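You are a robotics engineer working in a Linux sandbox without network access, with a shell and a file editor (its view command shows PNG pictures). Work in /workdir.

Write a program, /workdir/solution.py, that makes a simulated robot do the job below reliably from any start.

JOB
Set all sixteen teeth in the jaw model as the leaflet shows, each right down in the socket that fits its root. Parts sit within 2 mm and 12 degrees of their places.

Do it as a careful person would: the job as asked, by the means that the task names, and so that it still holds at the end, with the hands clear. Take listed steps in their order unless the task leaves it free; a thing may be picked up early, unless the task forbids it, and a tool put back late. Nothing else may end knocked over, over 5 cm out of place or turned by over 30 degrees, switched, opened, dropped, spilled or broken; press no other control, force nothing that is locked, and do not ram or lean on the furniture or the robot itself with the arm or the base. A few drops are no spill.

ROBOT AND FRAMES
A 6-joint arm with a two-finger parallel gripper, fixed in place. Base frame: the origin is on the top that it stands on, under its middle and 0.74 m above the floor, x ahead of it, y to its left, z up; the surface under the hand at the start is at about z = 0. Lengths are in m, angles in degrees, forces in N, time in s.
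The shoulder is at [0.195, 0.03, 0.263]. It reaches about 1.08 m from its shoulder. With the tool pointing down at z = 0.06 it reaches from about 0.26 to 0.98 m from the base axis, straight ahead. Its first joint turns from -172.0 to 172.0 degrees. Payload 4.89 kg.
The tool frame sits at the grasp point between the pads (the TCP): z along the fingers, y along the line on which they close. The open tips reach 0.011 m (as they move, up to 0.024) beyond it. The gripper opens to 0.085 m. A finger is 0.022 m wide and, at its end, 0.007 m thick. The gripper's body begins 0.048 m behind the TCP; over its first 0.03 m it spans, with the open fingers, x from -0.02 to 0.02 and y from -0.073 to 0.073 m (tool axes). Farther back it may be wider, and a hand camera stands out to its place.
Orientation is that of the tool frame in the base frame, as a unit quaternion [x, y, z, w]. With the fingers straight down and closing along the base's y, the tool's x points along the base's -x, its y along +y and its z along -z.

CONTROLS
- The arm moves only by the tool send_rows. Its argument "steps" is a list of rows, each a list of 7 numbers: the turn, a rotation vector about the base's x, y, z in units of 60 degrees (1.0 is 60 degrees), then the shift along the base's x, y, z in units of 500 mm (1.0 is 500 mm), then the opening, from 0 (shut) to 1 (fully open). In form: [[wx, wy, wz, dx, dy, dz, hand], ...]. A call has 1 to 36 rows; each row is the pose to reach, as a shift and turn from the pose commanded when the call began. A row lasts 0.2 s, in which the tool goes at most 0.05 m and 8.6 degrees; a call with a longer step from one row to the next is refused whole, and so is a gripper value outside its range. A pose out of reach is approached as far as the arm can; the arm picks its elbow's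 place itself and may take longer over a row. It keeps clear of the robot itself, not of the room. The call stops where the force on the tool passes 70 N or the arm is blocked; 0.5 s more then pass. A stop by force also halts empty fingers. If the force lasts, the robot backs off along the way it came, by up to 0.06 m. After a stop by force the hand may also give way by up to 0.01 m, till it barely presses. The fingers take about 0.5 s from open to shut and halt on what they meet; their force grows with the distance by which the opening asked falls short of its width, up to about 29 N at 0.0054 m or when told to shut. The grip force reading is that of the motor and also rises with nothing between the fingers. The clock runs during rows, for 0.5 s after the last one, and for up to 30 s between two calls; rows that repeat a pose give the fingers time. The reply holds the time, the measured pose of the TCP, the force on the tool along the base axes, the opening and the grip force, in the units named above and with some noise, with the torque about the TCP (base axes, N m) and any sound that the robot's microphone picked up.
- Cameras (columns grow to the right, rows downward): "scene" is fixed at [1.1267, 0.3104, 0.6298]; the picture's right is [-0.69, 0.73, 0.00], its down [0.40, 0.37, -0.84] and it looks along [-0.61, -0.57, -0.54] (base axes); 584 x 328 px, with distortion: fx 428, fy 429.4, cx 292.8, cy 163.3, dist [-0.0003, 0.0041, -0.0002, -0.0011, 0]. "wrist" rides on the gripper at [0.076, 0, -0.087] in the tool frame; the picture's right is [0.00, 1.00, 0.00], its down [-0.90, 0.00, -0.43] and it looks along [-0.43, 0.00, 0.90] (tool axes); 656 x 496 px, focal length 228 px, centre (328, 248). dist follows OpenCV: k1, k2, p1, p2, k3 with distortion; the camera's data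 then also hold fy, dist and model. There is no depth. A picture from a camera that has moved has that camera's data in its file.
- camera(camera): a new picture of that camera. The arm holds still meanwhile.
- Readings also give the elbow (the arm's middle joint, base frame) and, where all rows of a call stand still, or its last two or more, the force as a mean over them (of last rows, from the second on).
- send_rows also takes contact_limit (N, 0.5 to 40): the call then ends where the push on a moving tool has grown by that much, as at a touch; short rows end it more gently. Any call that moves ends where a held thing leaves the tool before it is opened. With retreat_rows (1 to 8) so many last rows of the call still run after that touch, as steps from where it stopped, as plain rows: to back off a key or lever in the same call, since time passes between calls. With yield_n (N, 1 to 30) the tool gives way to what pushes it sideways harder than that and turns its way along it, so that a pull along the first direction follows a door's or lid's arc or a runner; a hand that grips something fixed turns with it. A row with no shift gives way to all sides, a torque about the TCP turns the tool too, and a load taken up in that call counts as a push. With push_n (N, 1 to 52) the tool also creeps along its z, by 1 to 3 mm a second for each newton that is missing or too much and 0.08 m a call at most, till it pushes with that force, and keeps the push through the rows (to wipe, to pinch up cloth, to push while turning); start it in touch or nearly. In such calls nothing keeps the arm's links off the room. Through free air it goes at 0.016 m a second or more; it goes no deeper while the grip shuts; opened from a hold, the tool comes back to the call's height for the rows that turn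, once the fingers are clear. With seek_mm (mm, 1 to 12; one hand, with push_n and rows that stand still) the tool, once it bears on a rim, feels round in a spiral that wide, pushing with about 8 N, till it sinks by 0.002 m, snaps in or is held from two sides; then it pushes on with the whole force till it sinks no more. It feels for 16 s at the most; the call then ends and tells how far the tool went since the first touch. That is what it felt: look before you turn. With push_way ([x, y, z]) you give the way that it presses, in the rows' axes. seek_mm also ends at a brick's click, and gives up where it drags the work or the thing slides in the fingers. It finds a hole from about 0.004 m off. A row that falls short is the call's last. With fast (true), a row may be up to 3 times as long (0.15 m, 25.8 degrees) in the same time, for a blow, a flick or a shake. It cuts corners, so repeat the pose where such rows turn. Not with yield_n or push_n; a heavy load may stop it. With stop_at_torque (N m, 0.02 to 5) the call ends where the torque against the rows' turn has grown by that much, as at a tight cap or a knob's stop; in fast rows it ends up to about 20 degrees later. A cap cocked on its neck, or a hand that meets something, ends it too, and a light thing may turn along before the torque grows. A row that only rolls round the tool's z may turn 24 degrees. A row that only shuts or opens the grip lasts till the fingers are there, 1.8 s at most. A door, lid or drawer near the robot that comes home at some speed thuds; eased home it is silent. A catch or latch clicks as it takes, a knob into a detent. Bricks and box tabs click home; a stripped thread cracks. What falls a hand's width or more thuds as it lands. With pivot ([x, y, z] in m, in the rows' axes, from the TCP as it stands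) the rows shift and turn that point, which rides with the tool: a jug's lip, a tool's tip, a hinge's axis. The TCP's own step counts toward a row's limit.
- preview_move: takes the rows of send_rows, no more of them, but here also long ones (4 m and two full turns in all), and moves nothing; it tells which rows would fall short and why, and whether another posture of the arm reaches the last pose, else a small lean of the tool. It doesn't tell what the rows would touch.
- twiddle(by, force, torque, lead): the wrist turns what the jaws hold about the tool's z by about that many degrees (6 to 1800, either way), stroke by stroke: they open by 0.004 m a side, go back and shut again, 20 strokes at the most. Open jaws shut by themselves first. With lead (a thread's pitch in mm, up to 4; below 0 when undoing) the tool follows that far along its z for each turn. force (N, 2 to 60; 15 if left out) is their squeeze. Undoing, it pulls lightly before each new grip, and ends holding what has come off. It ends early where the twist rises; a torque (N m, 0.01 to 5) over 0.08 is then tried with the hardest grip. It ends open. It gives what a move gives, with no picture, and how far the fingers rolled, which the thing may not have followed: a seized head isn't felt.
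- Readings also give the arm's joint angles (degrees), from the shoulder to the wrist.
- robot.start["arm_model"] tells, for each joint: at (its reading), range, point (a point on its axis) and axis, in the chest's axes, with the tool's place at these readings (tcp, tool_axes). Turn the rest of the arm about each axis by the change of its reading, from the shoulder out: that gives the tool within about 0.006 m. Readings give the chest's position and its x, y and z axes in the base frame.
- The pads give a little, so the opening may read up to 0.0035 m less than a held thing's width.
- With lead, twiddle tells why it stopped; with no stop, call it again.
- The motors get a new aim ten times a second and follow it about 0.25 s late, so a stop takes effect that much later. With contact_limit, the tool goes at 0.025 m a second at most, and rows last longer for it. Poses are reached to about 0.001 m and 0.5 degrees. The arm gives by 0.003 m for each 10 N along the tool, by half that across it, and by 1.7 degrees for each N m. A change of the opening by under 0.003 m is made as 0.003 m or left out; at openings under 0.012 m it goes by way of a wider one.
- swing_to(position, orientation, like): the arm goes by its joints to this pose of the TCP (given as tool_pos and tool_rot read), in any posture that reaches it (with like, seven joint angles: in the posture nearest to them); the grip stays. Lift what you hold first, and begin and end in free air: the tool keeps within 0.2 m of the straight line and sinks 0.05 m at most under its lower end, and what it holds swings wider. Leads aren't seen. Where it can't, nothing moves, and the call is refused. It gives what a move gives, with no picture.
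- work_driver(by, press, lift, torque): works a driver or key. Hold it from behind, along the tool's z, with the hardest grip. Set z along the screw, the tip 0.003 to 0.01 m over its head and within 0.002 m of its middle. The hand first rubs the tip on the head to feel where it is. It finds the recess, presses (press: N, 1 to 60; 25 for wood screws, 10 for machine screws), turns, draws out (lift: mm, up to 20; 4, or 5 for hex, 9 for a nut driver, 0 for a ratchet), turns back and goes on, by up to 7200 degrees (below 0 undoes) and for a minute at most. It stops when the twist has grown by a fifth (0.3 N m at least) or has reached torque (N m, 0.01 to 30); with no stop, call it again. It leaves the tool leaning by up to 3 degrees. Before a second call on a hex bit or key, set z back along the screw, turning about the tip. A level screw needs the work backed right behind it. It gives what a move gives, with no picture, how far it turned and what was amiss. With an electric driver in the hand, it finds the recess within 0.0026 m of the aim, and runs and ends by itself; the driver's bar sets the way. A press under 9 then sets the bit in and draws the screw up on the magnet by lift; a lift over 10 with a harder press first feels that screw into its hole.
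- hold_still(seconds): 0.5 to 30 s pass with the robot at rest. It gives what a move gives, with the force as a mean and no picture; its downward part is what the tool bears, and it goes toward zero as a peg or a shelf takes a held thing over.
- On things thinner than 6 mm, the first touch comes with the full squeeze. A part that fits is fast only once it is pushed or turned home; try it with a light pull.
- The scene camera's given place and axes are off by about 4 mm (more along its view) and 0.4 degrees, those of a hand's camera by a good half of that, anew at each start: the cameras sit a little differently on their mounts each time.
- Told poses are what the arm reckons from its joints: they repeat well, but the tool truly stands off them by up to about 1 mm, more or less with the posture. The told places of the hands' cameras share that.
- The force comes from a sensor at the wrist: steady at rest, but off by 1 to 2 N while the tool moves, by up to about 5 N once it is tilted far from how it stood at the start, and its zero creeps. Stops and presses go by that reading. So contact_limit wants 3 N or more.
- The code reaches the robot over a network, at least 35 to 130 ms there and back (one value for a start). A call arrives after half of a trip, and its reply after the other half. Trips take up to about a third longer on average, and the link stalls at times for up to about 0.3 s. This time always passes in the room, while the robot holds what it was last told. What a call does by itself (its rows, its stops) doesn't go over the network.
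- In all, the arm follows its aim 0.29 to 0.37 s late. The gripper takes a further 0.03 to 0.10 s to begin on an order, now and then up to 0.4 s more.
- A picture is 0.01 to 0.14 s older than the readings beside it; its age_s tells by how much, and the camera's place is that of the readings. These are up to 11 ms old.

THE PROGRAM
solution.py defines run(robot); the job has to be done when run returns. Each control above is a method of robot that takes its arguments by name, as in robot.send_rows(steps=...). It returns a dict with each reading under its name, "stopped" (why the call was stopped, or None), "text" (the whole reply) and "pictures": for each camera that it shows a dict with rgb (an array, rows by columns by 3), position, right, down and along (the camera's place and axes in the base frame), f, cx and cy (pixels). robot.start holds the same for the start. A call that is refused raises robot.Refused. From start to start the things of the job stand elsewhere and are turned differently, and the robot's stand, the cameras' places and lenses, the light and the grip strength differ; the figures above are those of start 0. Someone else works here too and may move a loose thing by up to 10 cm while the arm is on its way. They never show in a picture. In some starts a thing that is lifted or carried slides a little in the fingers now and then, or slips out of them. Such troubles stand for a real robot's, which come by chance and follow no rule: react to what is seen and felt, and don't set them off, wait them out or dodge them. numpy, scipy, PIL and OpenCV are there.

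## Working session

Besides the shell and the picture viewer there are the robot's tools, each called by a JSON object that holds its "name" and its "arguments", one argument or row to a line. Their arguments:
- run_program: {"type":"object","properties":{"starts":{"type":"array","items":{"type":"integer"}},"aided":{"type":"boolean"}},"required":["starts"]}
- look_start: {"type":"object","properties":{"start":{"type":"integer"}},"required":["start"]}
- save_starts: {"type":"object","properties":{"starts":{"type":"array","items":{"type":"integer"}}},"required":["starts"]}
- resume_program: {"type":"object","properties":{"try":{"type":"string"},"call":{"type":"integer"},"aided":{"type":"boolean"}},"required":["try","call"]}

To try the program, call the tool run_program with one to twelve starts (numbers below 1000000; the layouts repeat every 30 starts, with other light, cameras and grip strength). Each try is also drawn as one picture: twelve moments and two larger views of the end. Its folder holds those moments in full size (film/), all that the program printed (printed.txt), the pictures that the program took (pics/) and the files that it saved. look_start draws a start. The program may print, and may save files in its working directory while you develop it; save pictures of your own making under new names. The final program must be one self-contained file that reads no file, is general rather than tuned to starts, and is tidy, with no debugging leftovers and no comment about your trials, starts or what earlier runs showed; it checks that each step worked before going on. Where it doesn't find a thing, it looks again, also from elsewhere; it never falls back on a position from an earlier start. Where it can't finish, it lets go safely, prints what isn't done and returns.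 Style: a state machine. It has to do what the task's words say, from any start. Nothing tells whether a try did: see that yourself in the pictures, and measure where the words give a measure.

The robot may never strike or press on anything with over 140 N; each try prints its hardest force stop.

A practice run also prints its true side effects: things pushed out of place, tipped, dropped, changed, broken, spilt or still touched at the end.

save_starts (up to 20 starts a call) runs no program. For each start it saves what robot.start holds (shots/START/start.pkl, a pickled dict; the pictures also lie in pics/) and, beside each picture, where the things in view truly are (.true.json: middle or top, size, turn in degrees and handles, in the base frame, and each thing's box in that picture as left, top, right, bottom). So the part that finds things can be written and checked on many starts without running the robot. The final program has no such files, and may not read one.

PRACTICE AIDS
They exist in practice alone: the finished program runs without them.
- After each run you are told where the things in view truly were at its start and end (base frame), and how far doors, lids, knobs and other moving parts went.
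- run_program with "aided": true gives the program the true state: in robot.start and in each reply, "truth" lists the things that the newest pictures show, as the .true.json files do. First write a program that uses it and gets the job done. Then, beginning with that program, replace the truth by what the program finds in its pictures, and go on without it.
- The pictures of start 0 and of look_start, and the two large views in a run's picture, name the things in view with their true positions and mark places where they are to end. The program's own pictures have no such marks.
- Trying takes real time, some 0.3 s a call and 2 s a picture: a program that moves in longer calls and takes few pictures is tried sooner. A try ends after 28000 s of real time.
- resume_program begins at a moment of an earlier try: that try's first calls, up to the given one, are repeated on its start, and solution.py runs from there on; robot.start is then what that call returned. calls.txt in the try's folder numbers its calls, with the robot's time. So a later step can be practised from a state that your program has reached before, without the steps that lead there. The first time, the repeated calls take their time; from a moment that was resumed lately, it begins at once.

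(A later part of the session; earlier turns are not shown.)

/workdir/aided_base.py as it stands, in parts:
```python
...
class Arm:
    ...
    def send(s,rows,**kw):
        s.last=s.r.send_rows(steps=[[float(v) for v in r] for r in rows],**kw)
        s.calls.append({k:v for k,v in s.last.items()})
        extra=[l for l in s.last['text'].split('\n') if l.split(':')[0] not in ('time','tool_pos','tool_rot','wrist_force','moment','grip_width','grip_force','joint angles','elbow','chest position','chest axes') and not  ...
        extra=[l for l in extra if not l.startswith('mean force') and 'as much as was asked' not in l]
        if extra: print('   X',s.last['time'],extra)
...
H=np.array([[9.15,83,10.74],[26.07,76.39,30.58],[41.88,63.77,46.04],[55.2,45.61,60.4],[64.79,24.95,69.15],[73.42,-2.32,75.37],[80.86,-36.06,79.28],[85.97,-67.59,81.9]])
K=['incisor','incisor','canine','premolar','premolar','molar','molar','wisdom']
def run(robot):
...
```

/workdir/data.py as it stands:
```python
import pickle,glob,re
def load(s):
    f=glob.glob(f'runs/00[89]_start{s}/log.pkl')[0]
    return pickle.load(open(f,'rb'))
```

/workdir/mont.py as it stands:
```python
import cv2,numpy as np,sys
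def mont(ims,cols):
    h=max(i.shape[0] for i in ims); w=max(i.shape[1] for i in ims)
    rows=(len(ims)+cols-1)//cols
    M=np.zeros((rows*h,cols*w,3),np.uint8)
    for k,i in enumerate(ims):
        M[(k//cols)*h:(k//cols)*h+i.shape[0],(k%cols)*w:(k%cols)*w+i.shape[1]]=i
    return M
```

View /workdir/v/a.png

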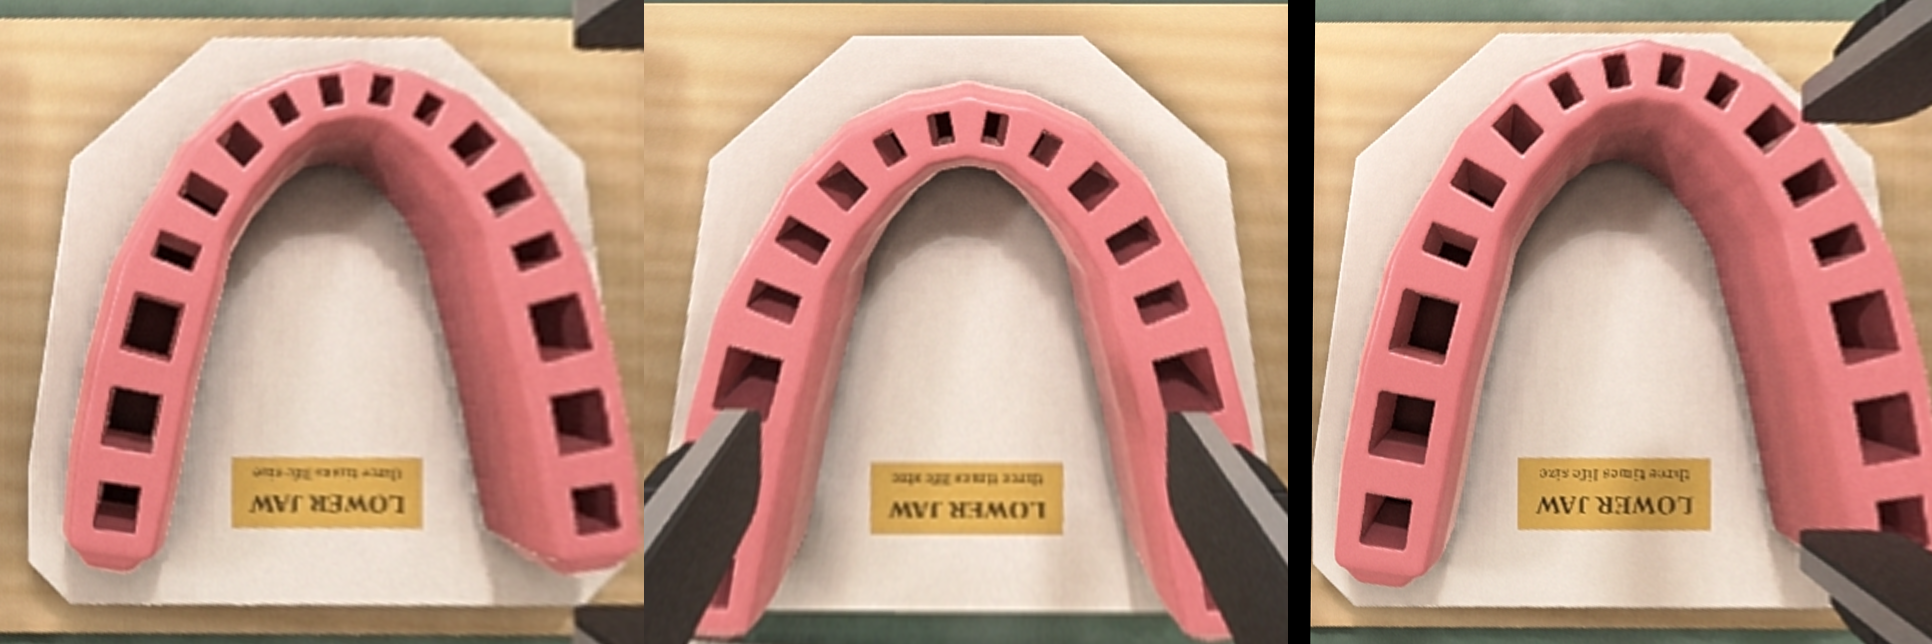

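```bash
cd /workdir; cat > vis.py <<'E'
import itertools

import cv2
import numpy as np
from scipy.ndimage import gaussian_filter1d
from scipy.spatial.transform import Rotation

MM = 0.001
UP = np.array([0.0, 0.0, 1.0])

# Teeth, in their own frame: origin at the neck, x along the arch, z up.
# Crown and root are stacks of rings (height, half length, half width) in mm.
CROWNS = {
    "wisdom": [(0, 10, 9.5), (4, 13, 12.5), (8, 14, 13.5), (14, 12, 11.5), (19, 7.5, 7)],
    "molar": [(0, 12, 11), (4, 15.5, 14.5), (9, 16.5, 15.5), (16, 14, 13), (22, 9, 8)],
    "premolar": [(0, 7, 9), (4, 9.5, 11.5), (9, 10.5, 12), (18, 9, 11), (25, 1, 6.5)],
    "canine": [(0, 7, 8), (4, 9, 10.5), (9, 10, 11), (22, 10.5, 7), (33, 1, 1)],
    "incisor": [(0, 5, 6.5), (3, 6, 8), (7, 6.5, 8.5), (17, 7.5, 5.5), (27, 8, 1)],
}
ROOTS = {
    "wisdom": [(0, 8, 7.3), (-12, 6, 5.5), (-24, 3, 3)],
    "molar": [(0, 10.4, 9.1), (-16, 8, 7), (-31, 4, 3)],
    "premolar": [(0, 4.7, 7.8), (-16, 3.5, 5.5), (-31, 1.5, 2)],
    "canine": [(0, 5, 6.6), (-17, 3.7, 4.8), (-34, 1.5, 1.5)],
    "incisor": [(0, 3.5, 5), (-15, 2.6, 3.6), (-30, 1.2, 1.5)],
}
SQUARENESS = 3.0

# The jaw, in its own frame: origin on the gum's top, y to the front teeth. One half of it:
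# kind, x, y (mm), turn (degrees), length and width of the mouth (mm), back to front.
HALF_ARCH = [
    ("wisdom", 86.0, -67.6, 81.9, 17.1, 15.7),
    ("molar", 80.9, -36.1, 79.3, 21.9, 19.4),
    ("molar", 73.4, -2.3, 75.4, 21.9, 19.4),
    ("premolar", 64.8, 25.0, 69.2, 10.5, 16.6),
    ("premolar", 55.2, 45.6, 60.4, 10.5, 16.6),
    ("canine", 41.9, 63.8, 46.0, 11.2, 14.2),
    ("incisor", 26.1, 76.4, 30.6, 8.0, 11.0),
    ("incisor", 9.2, 83.0, 10.7, 8.0, 11.0),
]
PLATE_HALF = [(49.5, 120.0), (110.0, 67.0), (126.0, -102.0), (108.0, -120.0)]
PLATE_TOP, PLATE_FOOT = -38.0, -56.0
LABEL = (41.0, -87.5, -57.0)

FINGER_ROW = 268

# Colour mixes that are larger inside an outline than outside it.
DARKER = np.array([-1.0, 0.0, 0.0])
WHITER = np.array([-0.4, 0.0, 1.4])
YELLOWER = np.array([0.0, 2.0, -2.0])


def pose_of(place, yaw=0.0, pitch=0.0, roll=0.0):
    pose = np.eye(4)
    pose[:3, :3] = Rotation.from_euler("ZYX", [yaw, pitch, roll], degrees=True).as_matrix()
    pose[:3, 3] = place
    return pose


def nudged(pose, step):
    """The pose after a shift (m) and a turn (rad) in its own frame."""
    change = np.eye(4)
    change[:3, :3] = Rotation.from_rotvec(step[3:]).as_matrix()
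    change[:3, 3] = step[:3]
    return pose @ change


def carried(pose, points):
    return np.asarray(points) @ pose[:3, :3].T + pose[:3, 3]


def yaw_of(pose):
    return np.degrees(np.arctan2(pose[1, 0], pose[0, 0]))


def unit(vectors):
    return vectors / np.maximum(np.linalg.norm(vectors, axis=-1, keepdims=True), 1e-12)


def ring_points(rings, squareness=None):
    angles = np.linspace(0, 2 * np.pi, 24, endpoint=False)
    circle = np.c_[np.cos(angles), np.sin(angles)]
    n = squareness or SQUARENESS
    ring = circle / ((np.abs(circle) ** n).sum(1) ** (1 / n))[:, None]
    return MM * np.vstack([np.c_[ring * (a, b), np.full(len(ring), z)] for z, a, b in rings])


class View:
    """A picture and its camera; `mount` is the correction of the camera's told pose."""

    def __init__(self, picture, mount=None, gains=1.0, last_row=None):
        self.rgb = picture["rgb"].astype(np.float32) * np.float32(gains)
        self.told = np.eye(4)
        self.told[:3] = np.column_stack([picture[k] for k in ("right", "down", "along", "position")])
        self.mount = np.zeros(6) if mount is None else mount
        self.focal = np.array([picture["f"], picture.get("fy", picture["f"])])
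        self.centre = np.array([picture["cx"], picture["cy"]]) - 0.5
        self.dist = picture.get("dist")
        self.last_row = last_row or self.rgb.shape[0]

    @property
    def pose(self):
        return nudged(self.told, self.mount)

    def pixels(self, points, mount_step=0.0):
        pose = nudged(self.told, self.mount + mount_step)
        local = (points - pose[:3, 3]) @ pose[:3, :3]
        flat = np.clip(local[..., :2] / np.maximum(local[..., 2:], 1e-4), -9, 9)
        return flat * self.focal + self.centre

    def on_level(self, pixel, height):
        pose = self.pose
        ray = pose[:3, :3] @ np.r_[(pixel - self.centre) / self.focal, 1.0]
        return pose[:3, 3] + ray * (height - pose[2, 3]) / min(ray[2], -1e-6)

    def shows(self, pixels, margin=4):
        u, v = pixels[..., 0], pixels[..., 1]
        return (u > margin) & (u < self.rgb.shape[1] - 1 - margin) & (v > margin) & (v < self.last_row - margin)

    def colours(self, pixels, image=None):
        """Colours at a two-dimensional array of pixel positions."""
        return cv2.remap(self.rgb if image is None else image, pixels.astype(np.float32), None, cv2.INTER_LINEAR)


def silhouette(view, pose, vertices, gap=2.0):
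    """Points on the outline of a convex body (own frame) and their outward normals (picture)."""
    corners = view.pixels(carried(pose, vertices))
    hull = cv2.convexHull(corners.astype(np.float32), returnPoints=False)[:, 0]
    loop = np.r_[hull, hull[0]]
    sides = np.diff(corners[loop], axis=0)
    run = np.r_[0, np.cumsum(np.linalg.norm(sides, axis=1))]
    at = (np.arange(count := int(np.clip(run[-1] / gap, 12, 120))) + 0.5) * run[-1] / count
    side = np.searchsorted(run, at) - 1
    share = ((at - run[side]) / (run[side + 1] - run[side]))[:, None]
    points = vertices[loop[side]] * (1 - share) + vertices[loop[side + 1]] * share
    return points, unit(sides[side])[:, ::-1] * (1, -1)


def covered(view, pose, vertices, pixels, margin=1.0):
    """Which pixels lie in the outline of a convex body, grown by a margin."""
    hull = cv2.convexHull(view.pixels(carried(pose, vertices)).astype(np.float32))[:, 0]
    normals = unit(np.roll(hull, -1, axis=0) - hull)[:, ::-1] * (1, -1)
    return (((pixels[:, None] - hull) * normals).sum(2) < margin).all(1)


def rectangle(view, pose, frame, length, width, count):
    """Points on the sides of a level rectangle and their outward normals (picture)."""
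    points, outward = [], []
    for way in np.array([(1, 0, 0), (-1, 0, 0), (0, 1, 0), (0, -1, 0)]):
        for share in np.linspace(-0.3, 0.3, count):
            points.append((way / 2 + share * way[[1, 0, 2]]) * (length, width, 0))
            outward.append(way)
    points, outward = carried(frame, points), np.array(outward) @ frame[:3, :3].T
    here = view.pixels(carried(pose, points))
    along = view.pixels(carried(pose, points + MM * np.cross(UP, outward))) - here
    return points, unit(along)[:, ::-1] * (-1, 1)


def joined(*parts):
    """Outline parts (points, normals, colour mix) as three arrays."""
    return (np.vstack([p[0] for p in parts]), np.vstack([p[1] for p in parts]),
            np.vstack([np.broadcast_to(p[2], p[0].shape) for p in parts]))


def edge_profiles(view, pixels, normals, mixes, reach):
    """Relative contrast across the outline, at offsets up to `reach` pixels along the normals."""
    offsets = np.arange(-reach - 2, reach + 2.01, 0.5)
    colours = view.colours(pixels[:, None] + normals[:, None] * offsets[:, None])
    slope = -2 * gaussian_filter1d(colours, 1.4, axis=1, order=1)
    signed = (slope * mixes[:, None]).sum(2)
    strength = np.where(mixes.any(1)[:, None], signed, np.abs(slope).mean(2))
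    light = colours.mean(axis=(1, 2))[:, None] + 30
    return offsets[4:-4], (strength / light)[:, 4:-4]


def find_edges(view, pixels, normals, mixes, reach):
    """The offset of the strongest edge along each normal, and whether it is a clear one."""
    offsets, strength = edge_profiles(view, pixels, normals, mixes, reach)
    rows = np.arange(len(pixels))
    best = strength.argmax(1)
    inner = np.clip(best, 1, len(offsets) - 2)
    before, peak, after = (strength[rows, inner + k] for k in (-1, 0, 1))
    shift = 0.25 * (after - before) / np.maximum(2 * peak - before - after, 1e-6)
    return offsets[inner] + np.clip(shift, -0.5, 0.5), (best == inner) & (peak > 0.035) & view.shows(pixels)


def fit(views, outline, pose, spread, reaches=(5, 4, 3, 2, 2), mount_spread=None):
    """Fit a pose to the edges in the views; returns it and the share of its outline that was met.

    `spread` is the expected error of the pose (mm, degrees; own frame). With `mount_spread` the
    views' shared mount correction is fitted as well, in place.
    """
    scale = np.r_[[MM] * 3, [np.radians(1)] * 3]
    sigma = np.r_[np.multiply(spread, scale), np.multiply(mount_spread or 0, scale)]
    free = np.flatnonzero(sigma)
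    state, met = np.zeros(12), 0.0
    for reach in reaches:
        found, shown = [], 0
        for view in views:
            now = nudged(pose, state[:6])
            points, normals, mixes = outline(view, now)
            if len(points):
                pixels = view.pixels(carried(now, points), state[6:])
                offsets, clear = find_edges(view, pixels, normals, mixes, reach)
                found.append((view, points[clear], normals[clear], (pixels + normals * offsets[:, None])[clear]))
                shown += view.shows(pixels).sum()
        if sum(len(f[1]) for f in found) < 6:
            return pose, 0.0

        def misses(s):
            now = nudged(pose, s[:6])
            return np.concatenate([((v.pixels(carried(now, p), s[6:]) - e) * n).sum(1) for v, p, n, e in found])

        miss = misses(state)
        slopes = np.column_stack([(misses(state + 1e-3 * sigma * np.eye(12)[k]) - miss) * 1e3 for k in free])
        step = np.zeros(len(free))
        for _ in range(5):
            weights = 1 / (1 + ((miss + slopes @ step) / (0.3 * reach)) ** 2)
            step = -np.linalg.solve(slopes.T * weights @ slopes + np.eye(len(free)),
                                    slopes.T * weights @ miss + state[free] / sigma[free])
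        state[free] += step * sigma[free]
        met = (np.abs(miss + slopes @ step) < 1.0).sum() / max(shown, 1)
    if mount_spread:
        views[0].mount += state[6:]
    return nudged(pose, state[:6]), met


def socket_frames():
    return [(kind, pose_of((side * x * MM, y * MM, 0), -side * turn), length * MM, width * MM)
            for kind, x, y, turn, length, width in HALF_ARCH for side in (-1, 1)]


def jaw_outline(view, pose, empty=range(16)):
    frames = socket_frames()
    parts = [(*rectangle(view, pose, *frames[k][1:], 4), DARKER) for k in empty]
    half, near, far = np.multiply(LABEL, MM)
    parts.append((*rectangle(view, pose, pose_of((0, (near + far) / 2, PLATE_TOP * MM)), 2 * half, far - near, 10), YELLOWER))
    plate = MM * np.array([(s * x, y, z) for x, y in PLATE_HALF for s in (-1, 1) for z in (PLATE_TOP, PLATE_FOOT)])
    parts.append((*silhouette(view, pose, plate), -YELLOWER))
    return joined(*parts)
E
cat > t1.py <<'E'
import vis,pickle
from vis import *
from data import *
from mont import mont
np.set_printoptions(suppress=True,precision=2,linewidth=200)
J0=pose_of((.617,-.2981,.065))
def draw(v,pose,outline,k=2,reach=2):
    im=cv2.resize(np.clip(v.rgb,0,255).astype('u1')[:,:,::-1],None,fx=k,fy=k,interpolation=cv2.INTER_CUBIC)
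    P,N,M=outline(v,pose); px=v.pixels(carried(pose,P)); o,c=find_edges(v,px,N,M,reach)
    for p,n,oo,cc in zip(px,N,o,c):
        q=((p+.5)*k-.5); cv2.circle(im,tuple(int(t) for t in q.round()),1,(0,255,0) if cc and abs(oo)<1 else (0,0,255),-1)
    return im
if __name__=='__main__':
  out={}
  for s in range(1,15):
    L=load(s); m=np.zeros(6)
    V=[View(r['pictures']['wrist'],m,last_row=FINGER_ROW) for t,r in L[:5]]
    p,met=fit(V,jaw_outline,J0,[20,20,20,0,0,5],(6,6,5,4,3,2,2),[3,3,3,.4,.4,.4])
    print(s,(p[:3,3]-J0[:3,3])*1000,round(yaw_of(p),2),round(met,2),m[:3]*1000,np.degrees(m[3:]))
  cv2.imwrite('v/a.png',mont([draw(v,p,jaw_outline,1.5)[:450] for v in V[1:]],2))
E
time python3 t1.py
```

```text
1 [ 0.13 -0.14  0.79] 0.02 0.84 [-0.79  1.49 -7.17] [ 0.11 -0.12  0.03]
2 [-0.45  0.56  0.93] 0.14 0.8 [0.8  2.25 1.94] [ 0.04 -0.04 -0.09]
3 [ 0.92 -0.34  0.36] 0.06 0.83 [-0.29  0.66  5.05] [ 0.37  0.17 -0.07]
4 [-0.31  0.1  -0.05] 0.12 0.79 [-0.74 -1.83 -2.01] [-0.16  0.23 -0.05]
5 [-0.06  0.14  1.03] -0.0 0.85 [-0.04  0.96 -3.36] [0.29 0.21 0.06]
6 [-0.03  0.18  0.37] -0.1 0.85 [-1.94  1.08  0.48] [ 0.25 -0.04 -0.03]
7 [-0.04  0.08  0.29] -0.03 0.83 [ 0.78  2.08 -3.05] [0.03 0.22 0.03]
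8 [0.37 0.39 0.99] -0.08 0.83 [ 2.42 -0.89  2.08] [-0.04 -0.18  0.08]
9 [ 0.29 -0.53  0.17] 0.15 0.8 [ 1.31  0.08 -2.13] [ 0.14 -0.06  0.02]
10 [ 0.12 -0.17  0.65] 0.04 0.84 [-1.43  4.08 -4.68] [0.17 0.16 0.12]
11 [-0.37  0.1  -0.13] -0.09 0.78 [-1.91  1.23  0.64] [ 0.07 -0.03 -0.05]
12 [-0.08  0.11  0.14] -0.02 0.75 [-2.09  1.34 -0.37] [-0.03 -0.16 -0.08]
13 [ 0.6  -0.67  1.26] 0.06 0.78 [ 1.76 -1.23 -6.28] [ 0.08  0.35 -0.17]
14 [ 0.06 -0.01  1.18] 0.04 0.79 [-3.33  0.42 -7.02] [ 0.35 -0.01  0.02]
real	0m4.694s
user	0m4.276s
sys	0m0.370s
```

View /workdir/v/a.png

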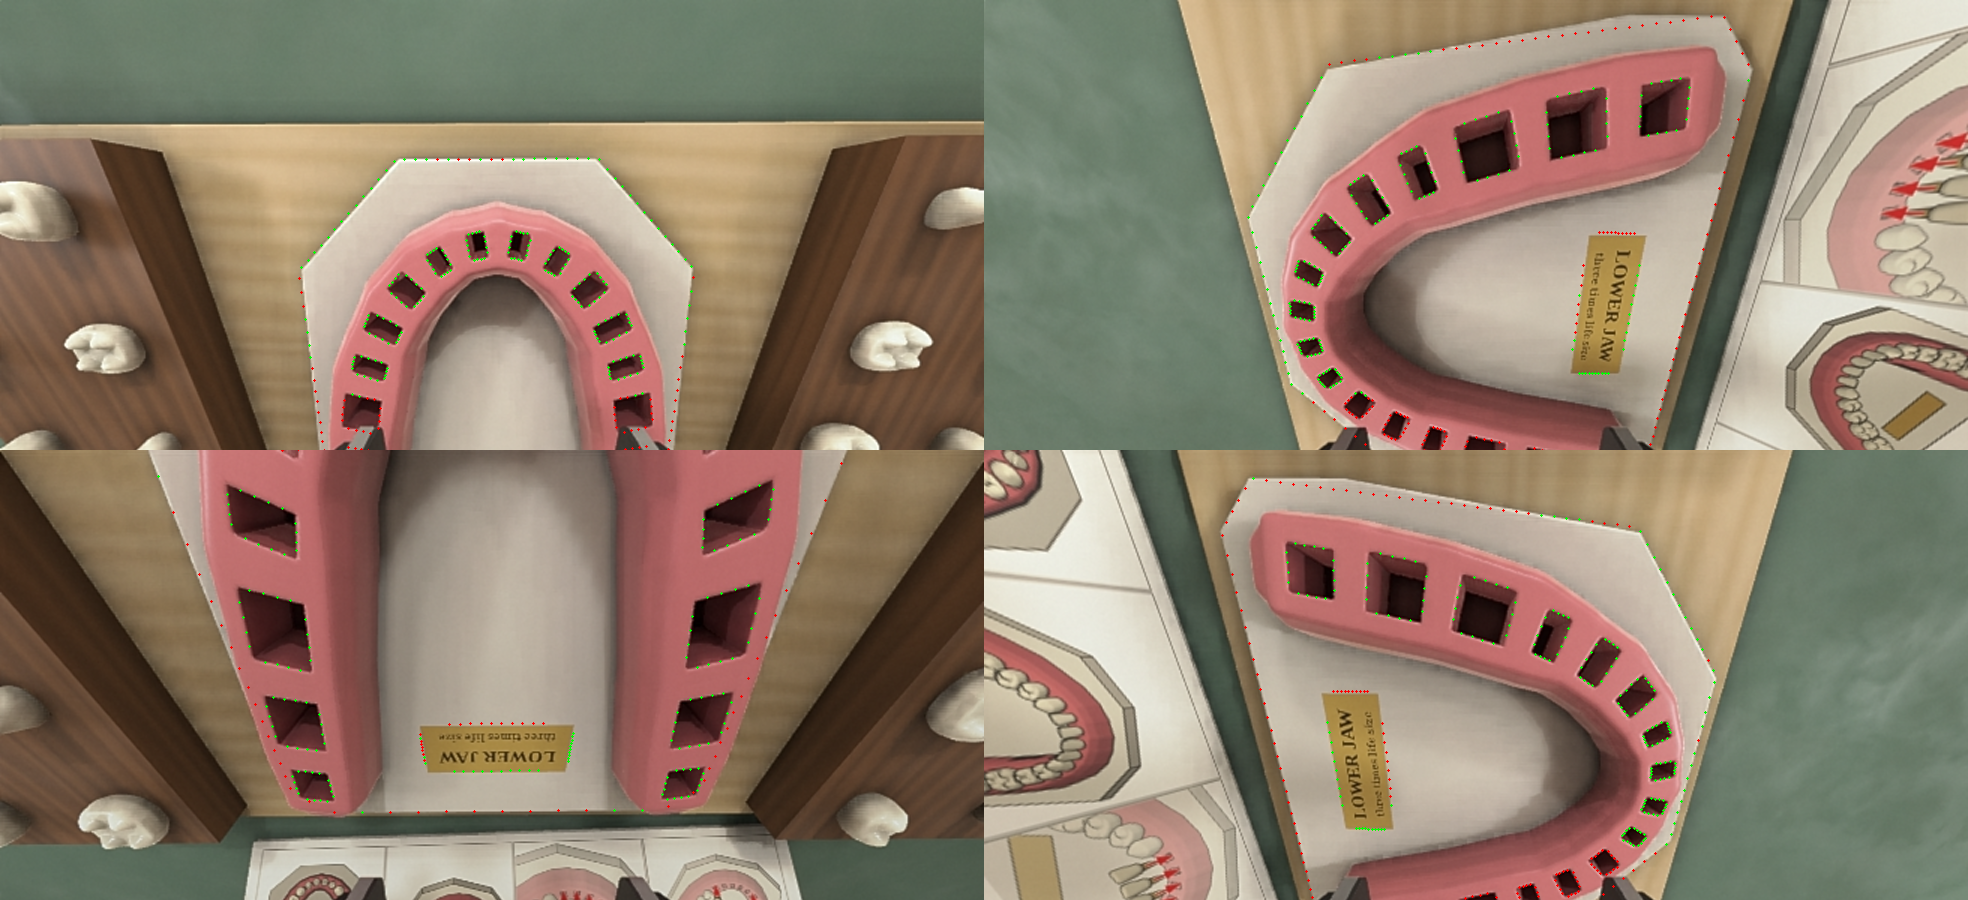

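```bash
cd /workdir; cat > cal_jaw.py <<'E'
import vis
from t1 import *
from scipy.optimize import least_squares
vis.PLATE_HALF=[(49.5,120),(110,67),(126,-55),(126,-102),(108,-120)]
D={s:load(s)[:5] for s in range(1,15)}
K=[h[0] for h in vis.HALF_ARCH]
def setp(x):
    sz=dict(zip(['wisdom','molar','premolar','canine','incisor'],x[24:34].reshape(5,2)))
    vis.HALF_ARCH=[(k,*x[3*i:3*i+3],*sz[k]) for i,k in enumerate(K)]
    vis.PLATE_HALF=x[34:44].reshape(5,2); vis.PLATE_TOP=x[44]; vis.LABEL=tuple(x[45:48])
x=np.r_[np.ravel([h[1:4] for h in vis.HALF_ARCH]),np.ravel([vis.HALF_ARCH[i][4:] for i in (0,1,3,5,6)]),np.ravel(vis.PLATE_HALF),-38,41,-87.5,-58]
x0=x.copy()
def fixed(v,p):
    P,N,M=jaw_outline(v,p); n=16*16+40
    return P[:n],N[:n],M[:n]
def plate(): return MM*np.array([(s*a,b,z) for a,b in vis.PLATE_HALF for s in (-1,1) for z in (vis.PLATE_TOP,PLATE_FOOT)])
def hulldist(px,q):
    h=px[cv2.convexHull(px.astype('f'),returnPoints=False)[:,0]]
    n=unit(np.roll(h,-1,0)-h)[:,::-1]*(1,-1)
    return ((q[:,None]-h)*n).sum(2).max(1)
for it in range(4):
    setp(x); obs=[]; E=[]; MS={}
    for s,L in D.items():
        m=np.zeros(6); V=[View(r['pictures']['wrist'],m,last_row=FINGER_ROW) for t,r in L]
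        p,met=fit(V,jaw_outline,J0,[20,20,20,0,0,5],(6,6,5,4,3,2,2),[3,3,4,.3,.3,.3]); E.append([*(p[:3,3]-J0[:3,3])*1000,met])
        for v in V:
            P,N,M=jaw_outline(v,p); px=v.pixels(carried(p,P)); o,c=find_edges(v,px,N,M,5 if it<2 else 2)
            obs.append((v,p,px+N*o[:,None],N,c))
    print(np.mean(E,0),np.std(E,0))
    def res(x):
        setp(x); P=fixed(*obs[0][:2])[0]; n=len(P); r=[]; pl=plate()
        for v,p,q,N,c in obs:
            r.append(((v.pixels(carried(p,P))-q[:n])*N[:n]).sum(1)[c[:n]])
            r.append(hulldist(v.pixels(carried(p,pl)),q[n:][c[n:]]))
        return np.concatenate(r+[(x-x0)/30])
    x=least_squares(res,x,loss='cauchy',f_scale=.5,diff_step=1e-4,max_nfev=10).x
setp(x); print([(h[0],*np.round(h[1:],1).tolist()) for h in vis.HALF_ARCH],np.round(vis.PLATE_HALF,1).tolist(),vis.PLATE_TOP,np.round(vis.LABEL,1))
E
time python3 cal_jaw.py
```

```text
[0.08 0.01 0.67 0.84] [0.36 0.33 0.45 0.02]
[0.09 0.01 0.45 0.94] [0.37 0.34 0.45 0.03]
[0.09 0.02 0.35 0.94] [0.37 0.34 0.45 0.04]
[0.09 0.02 0.3  0.94] [0.37 0.34 0.45 0.04]
[('wisdom', 86.1, -67.7, 81.8, 17.1, 15.7), ('molar', 80.9, -36.1, 79.3, 21.8, 19.3), ('molar', 73.5, -2.3, 75.5, 21.8, 19.3), ('premolar', 64.8, 25.0, 69.0, 10.4, 16.5), ('premolar', 55.2, 45.7, 60.5, 10.4, 16.5), ('canine', 41.9, 63.9, 46.2, 11.1, 14.1), ('incisor', 26.0, 76.5, 30.3, 7.9, 10.8), ('incisor', 9.1, 83.1, 10.9, 7.9, 10.8)] [[47.9, 119.9], [107.8, 67.9], [125.9, -62.2], [125.7, -102.0], [107.9, -119.9]] -36.65249689927554 [ 39.9 -87.3 -57.6]
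real	0m37.389s
user	0m39.516s
sys	0m1.077s
```

```bash
cd /workdir; python3 - <<'E'
import re
s=open('vis.py').read()
H=[('wisdom', 86.1, -67.7, 81.8, 17.1, 15.7), ('molar', 80.9, -36.1, 79.3, 21.8, 19.3), ('molar', 73.5, -2.3, 75.5, 21.8, 19.3), ('premolar', 64.8, 25.0, 69.0, 10.4, 16.5), ('premolar', 55.2, 45.7, 60.5, 10.4, 16.5), ('canine', 41.9, 63.9, 46.2, 11.1, 14.1), ('incisor', 26.0, 76.5, 30.3, 7.9, 10.8), ('incisor', 9.1, 83.1, 10.9, 7.9, 10.8)]
s=re.sub(r'HALF_ARCH = \[.*?\n\]','HALF_ARCH = [\n'+''.join('    '+repr(h).replace("'",'"')+',\n' for h in H)+']',s,flags=re.S)
s=re.sub(r'PLATE_HALF = .*','PLATE_HALF = [(47.9, 119.9), (107.8, 67.9), (125.9, -62.2), (125.8, -102.0), (107.9, -119.9)]',s)
s=s.replace('-38.0, -56.0','-36.7, -56.0').replace('(41.0, -87.5, -57.0)','(39.9, -87.3, -57.6)')
open('vis.py','w').write(s)
E
cat > cal_teeth.py <<'E'
import vis,sys
from t1 import *
from scipy.optimize import least_squares
RACK=[(k,.617+x,-.3+y) for k,x,y in [('molar',.283,.099),('incisor',.207,.099),('premolar',.283,.033),('wisdom',.207,.033),('canine',.283,-.033),('molar',.207,-.033),('incisor',.283,-.099),('premolar',.207,-.099),('premolar',-.207,.099),('molar',-.283,.099),('wisdom',-.207,.033),('incisor',-.283,.033),('incisor',-.207,-.033),('canine',-.283,-.033),('molar',-.207,-.099),('premolar',-.283,-.099)]]
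def mount_of(L):
    m=np.zeros(6); V=[View(r['pictures']['wrist'],m,last_row=FINGER_ROW) for t,r in L if t.startswith('jaw')]
    p,met=fit(V,jaw_outline,J0,[20,20,.01,0,0,5],(6,6,5,4,3,2,2),[3,3,4,.3,.3,.3]); return m
def hulldist(px,q):
    h=px[cv2.convexHull(px.astype('f'),returnPoints=False)[:,0]]
    n=unit(np.roll(h,-1,0)-h)[:,::-1]*(1,-1)
    return ((q[:,None]-h)*n).sum(2).max(1)
if __name__=='__main__':
    L5=pickle.load(open('runs/005_start0/log.pkl','rb')); L6=pickle.load(open('runs/006_start0/log.pkl','rb'))
    m=mount_of(L5)
    V=[View(r['pictures']['wrist'],m,last_row=FINGER_ROW) for t,r in L5+L6 if t[0]=='A' or t.startswith('rack')]
    for s in (2,4,8,13):
        L=load(s); m=mount_of(L); V+=[View(r['pictures']['wrist'],m,last_row=FINGER_ROW) for t,r in L if t=='rack']
    ims=[]
    for kind in CROWNS:
        R=np.array(CROWNS[kind],float); x=np.r_[R[:,1:].ravel(),R[1:4,0],3.]; x0=x.copy()
        def verts(x): return ring_points(np.c_[np.r_[0,x[10:13],R[4,0]],x[:10].reshape(5,2)],x[13])
        O=[(v,pose_of((a,b,.045))) for v in V for k,a,b in RACK if k==kind]
        O=[(v,p) for v,p in O if v.shows(v.pixels(carried(p,verts(x))),8).all() and np.linalg.norm(v.pose[:3,3]-p[:3,3])<.22]
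        for it in range(4):
            W=verts(x); ol=lambda v,p: joined((*silhouette(v,p,W),WHITER)); obs=[];ms=[];E=[]
            for v,p0 in O:
                p,met=fit([v],ol,p0,[.5,.5,.3,0,0,0],(4,3,3)); ms.append(met); E.append((p-p0)[:3,3]*1000)
                P,N,M=ol(v,p); px=v.pixels(carried(p,P)); o,c=find_edges(v,px,N,M,3)
                obs.append((v,p,(px+N*o[:,None])[c]))
            def res(x):
                W=verts(x); return np.concatenate([hulldist(v.pixels(carried(p,W)),q) for v,p,q in obs]+[(x-x0)/2])
            x=least_squares(res,x,loss='cauchy',f_scale=.5,diff_step=1e-3,max_nfev=15).x
        print(kind,len(O),np.mean(ms).round(2),np.mean(E,0),np.std(E,0),[tuple(r) for r in np.c_[np.r_[0,x[10:13],R[4,0]],x[:10].reshape(5,2)].round(1).tolist()],x[13].round(2))
        W=verts(x)
        for v,p,q in obs[::max(1,len(obs)//9)][:9]:
            u,w=(v.pixels(carried(p,[0,0,.012]))*2.5).astype(int)
            im=cv2.copyMakeBorder(draw(v,p,ol,2.5),105,105,105,105,0); ims.append(im[w:w+210,u:u+210])
    cv2.imwrite('v/a.png',mont(ims,9))
E
time python3 cal_teeth.py
```

```text
wisdom 15 0.94 [-0.07 -0.15 -0.02] [0.28 0.4  0.07] [(0.0, 10.3, 10.4), (1.9, 12.1, 11.7), (6.6, 13.7, 13.4), (12.7, 12.9, 12.1), (19.0, 7.0, 5.5)] 2.68
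molar 18 0.93 [ 0.01 -0.17  0.07] [0.32 0.41 0.12] [(0.0, 12.0, 11.0), (1.6, 14.7, 13.7), (7.2, 16.3, 15.4), (15.0, 15.7, 14.1), (22.0, 8.3, 6.9)] 2.76
premolar 17 0.97 [ 0.02 -0.15 -0.  ] [0.22 0.35 0.11] [(0.0, 7.6, 10.3), (1.6, 8.7, 11.2), (8.4, 10.6, 12.2), (17.3, 10.2, 11.1), (25.0, 1.1, 7.9)] 2.52
canine 10 0.98 [-0.02 -0.17 -0.1 ] [0.25 0.39 0.13] [(0.0, 6.9, 8.0), (1.6, 8.2, 9.9), (7.9, 9.8, 10.9), (20.7, 10.2, 7.5), (33.0, 2.1, 1.4)] 2.61
incisor 24 0.95 [-0.09 -0.13 -0.02] [0.26 0.37 0.09] [(0.0, 4.9, 6.9), (1.4, 6.3, 7.9), (6.6, 7.2, 8.6), (24.9, 8.2, 2.9), (27.0, 7.6, 1.5)] 2.52
real	0m12.552s
user	0m20.787s
sys	0m0.540s
```

View /workdir/v/a.png

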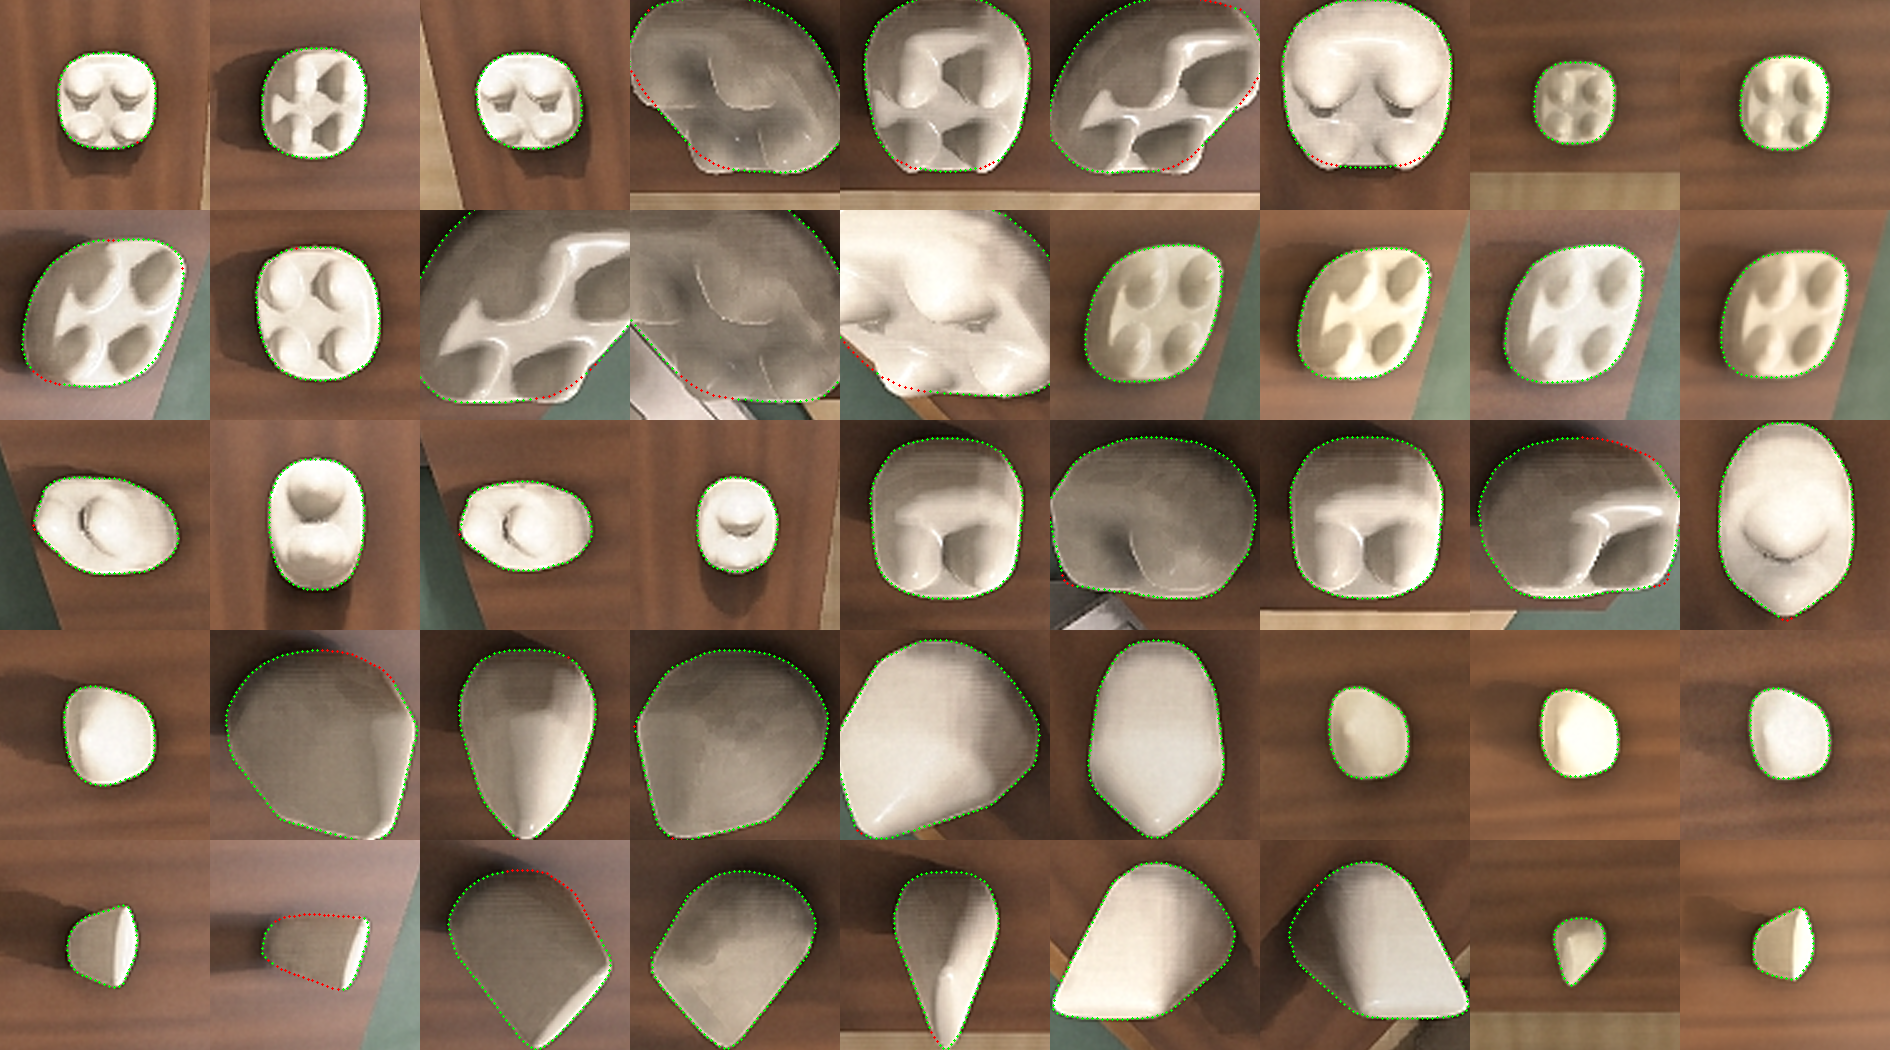

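```bash
cd /workdir; python3 - <<'E'
import re
s=open('vis.py').read()
s=re.sub(r'CROWNS = \{.*?\n\}','''CROWNS = {
    "wisdom": [(0, 10.3, 10.4), (1.9, 12.1, 11.7), (6.6, 13.7, 13.4), (12.7, 12.9, 12.1), (19, 7.4, 6.0)],
    "molar": [(0, 12.0, 11.0), (1.6, 14.7, 13.7), (7.2, 16.4, 15.5), (15.0, 15.8, 14.2), (22, 8.7, 7.4)],
    "premolar": [(0, 7.6, 10.3), (1.6, 8.7, 11.2), (8.4, 10.6, 12.2), (17.3, 10.2, 11.1), (25, 1.1, 7.9)],
    "canine": [(0, 6.9, 8.0), (1.6, 8.2, 9.9), (7.9, 9.8, 10.9), (20.7, 10.2, 7.5), (33, 2.1, 1.4)],
    "incisor": [(0, 4.9, 6.9), (1.4, 6.3, 7.9), (6.6, 7.2, 8.5), (24.9, 8.1, 2.9), (27, 7.6, 1.5)],
}''',s,flags=re.S).replace('SQUARENESS = 3.0','SQUARENESS = 2.6')
open('vis.py','w').write(s)
E
cat > t2.py <<'E'
from cal_teeth import *
KS=[h[0] for h in HALF_ARCH for _ in (0,1)]
def tool(r):
    T=np.eye(4);T[:3,:3]=Rotation.from_quat(r['tool_rot']).as_matrix();T[:3,3]=r['tool_pos'];return T
INH=pose_of((0,0,.027),0,180,0)
if __name__=='__main__':
  ims=[]
  for s in (2,13):
    L=load(s); m=mount_of(L); O=[r for t,r in L if t=='over']
    for k in (0,3,6,9,10,12,15):
        r=O[k]; v=View(r['pictures']['wrist'],m); p=tool(r)@INH
        ol=lambda v,p: joined((*silhouette(v,p,ring_points(ROOTS[KS[k]])),YELLOWER),(*silhouette(v,p,ring_points(CROWNS[KS[k]])),0*UP))
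        im=draw(v,p,ol,4); u,w=(v.pixels(carried(p,[0,0,0]))*4).astype(int)
        ims.append(im[w-170:w+250,u-140:u+140])
  cv2.imwrite('v/a.png',mont(ims,7))
E
python3 t2.py
```

```text
(no output)
```

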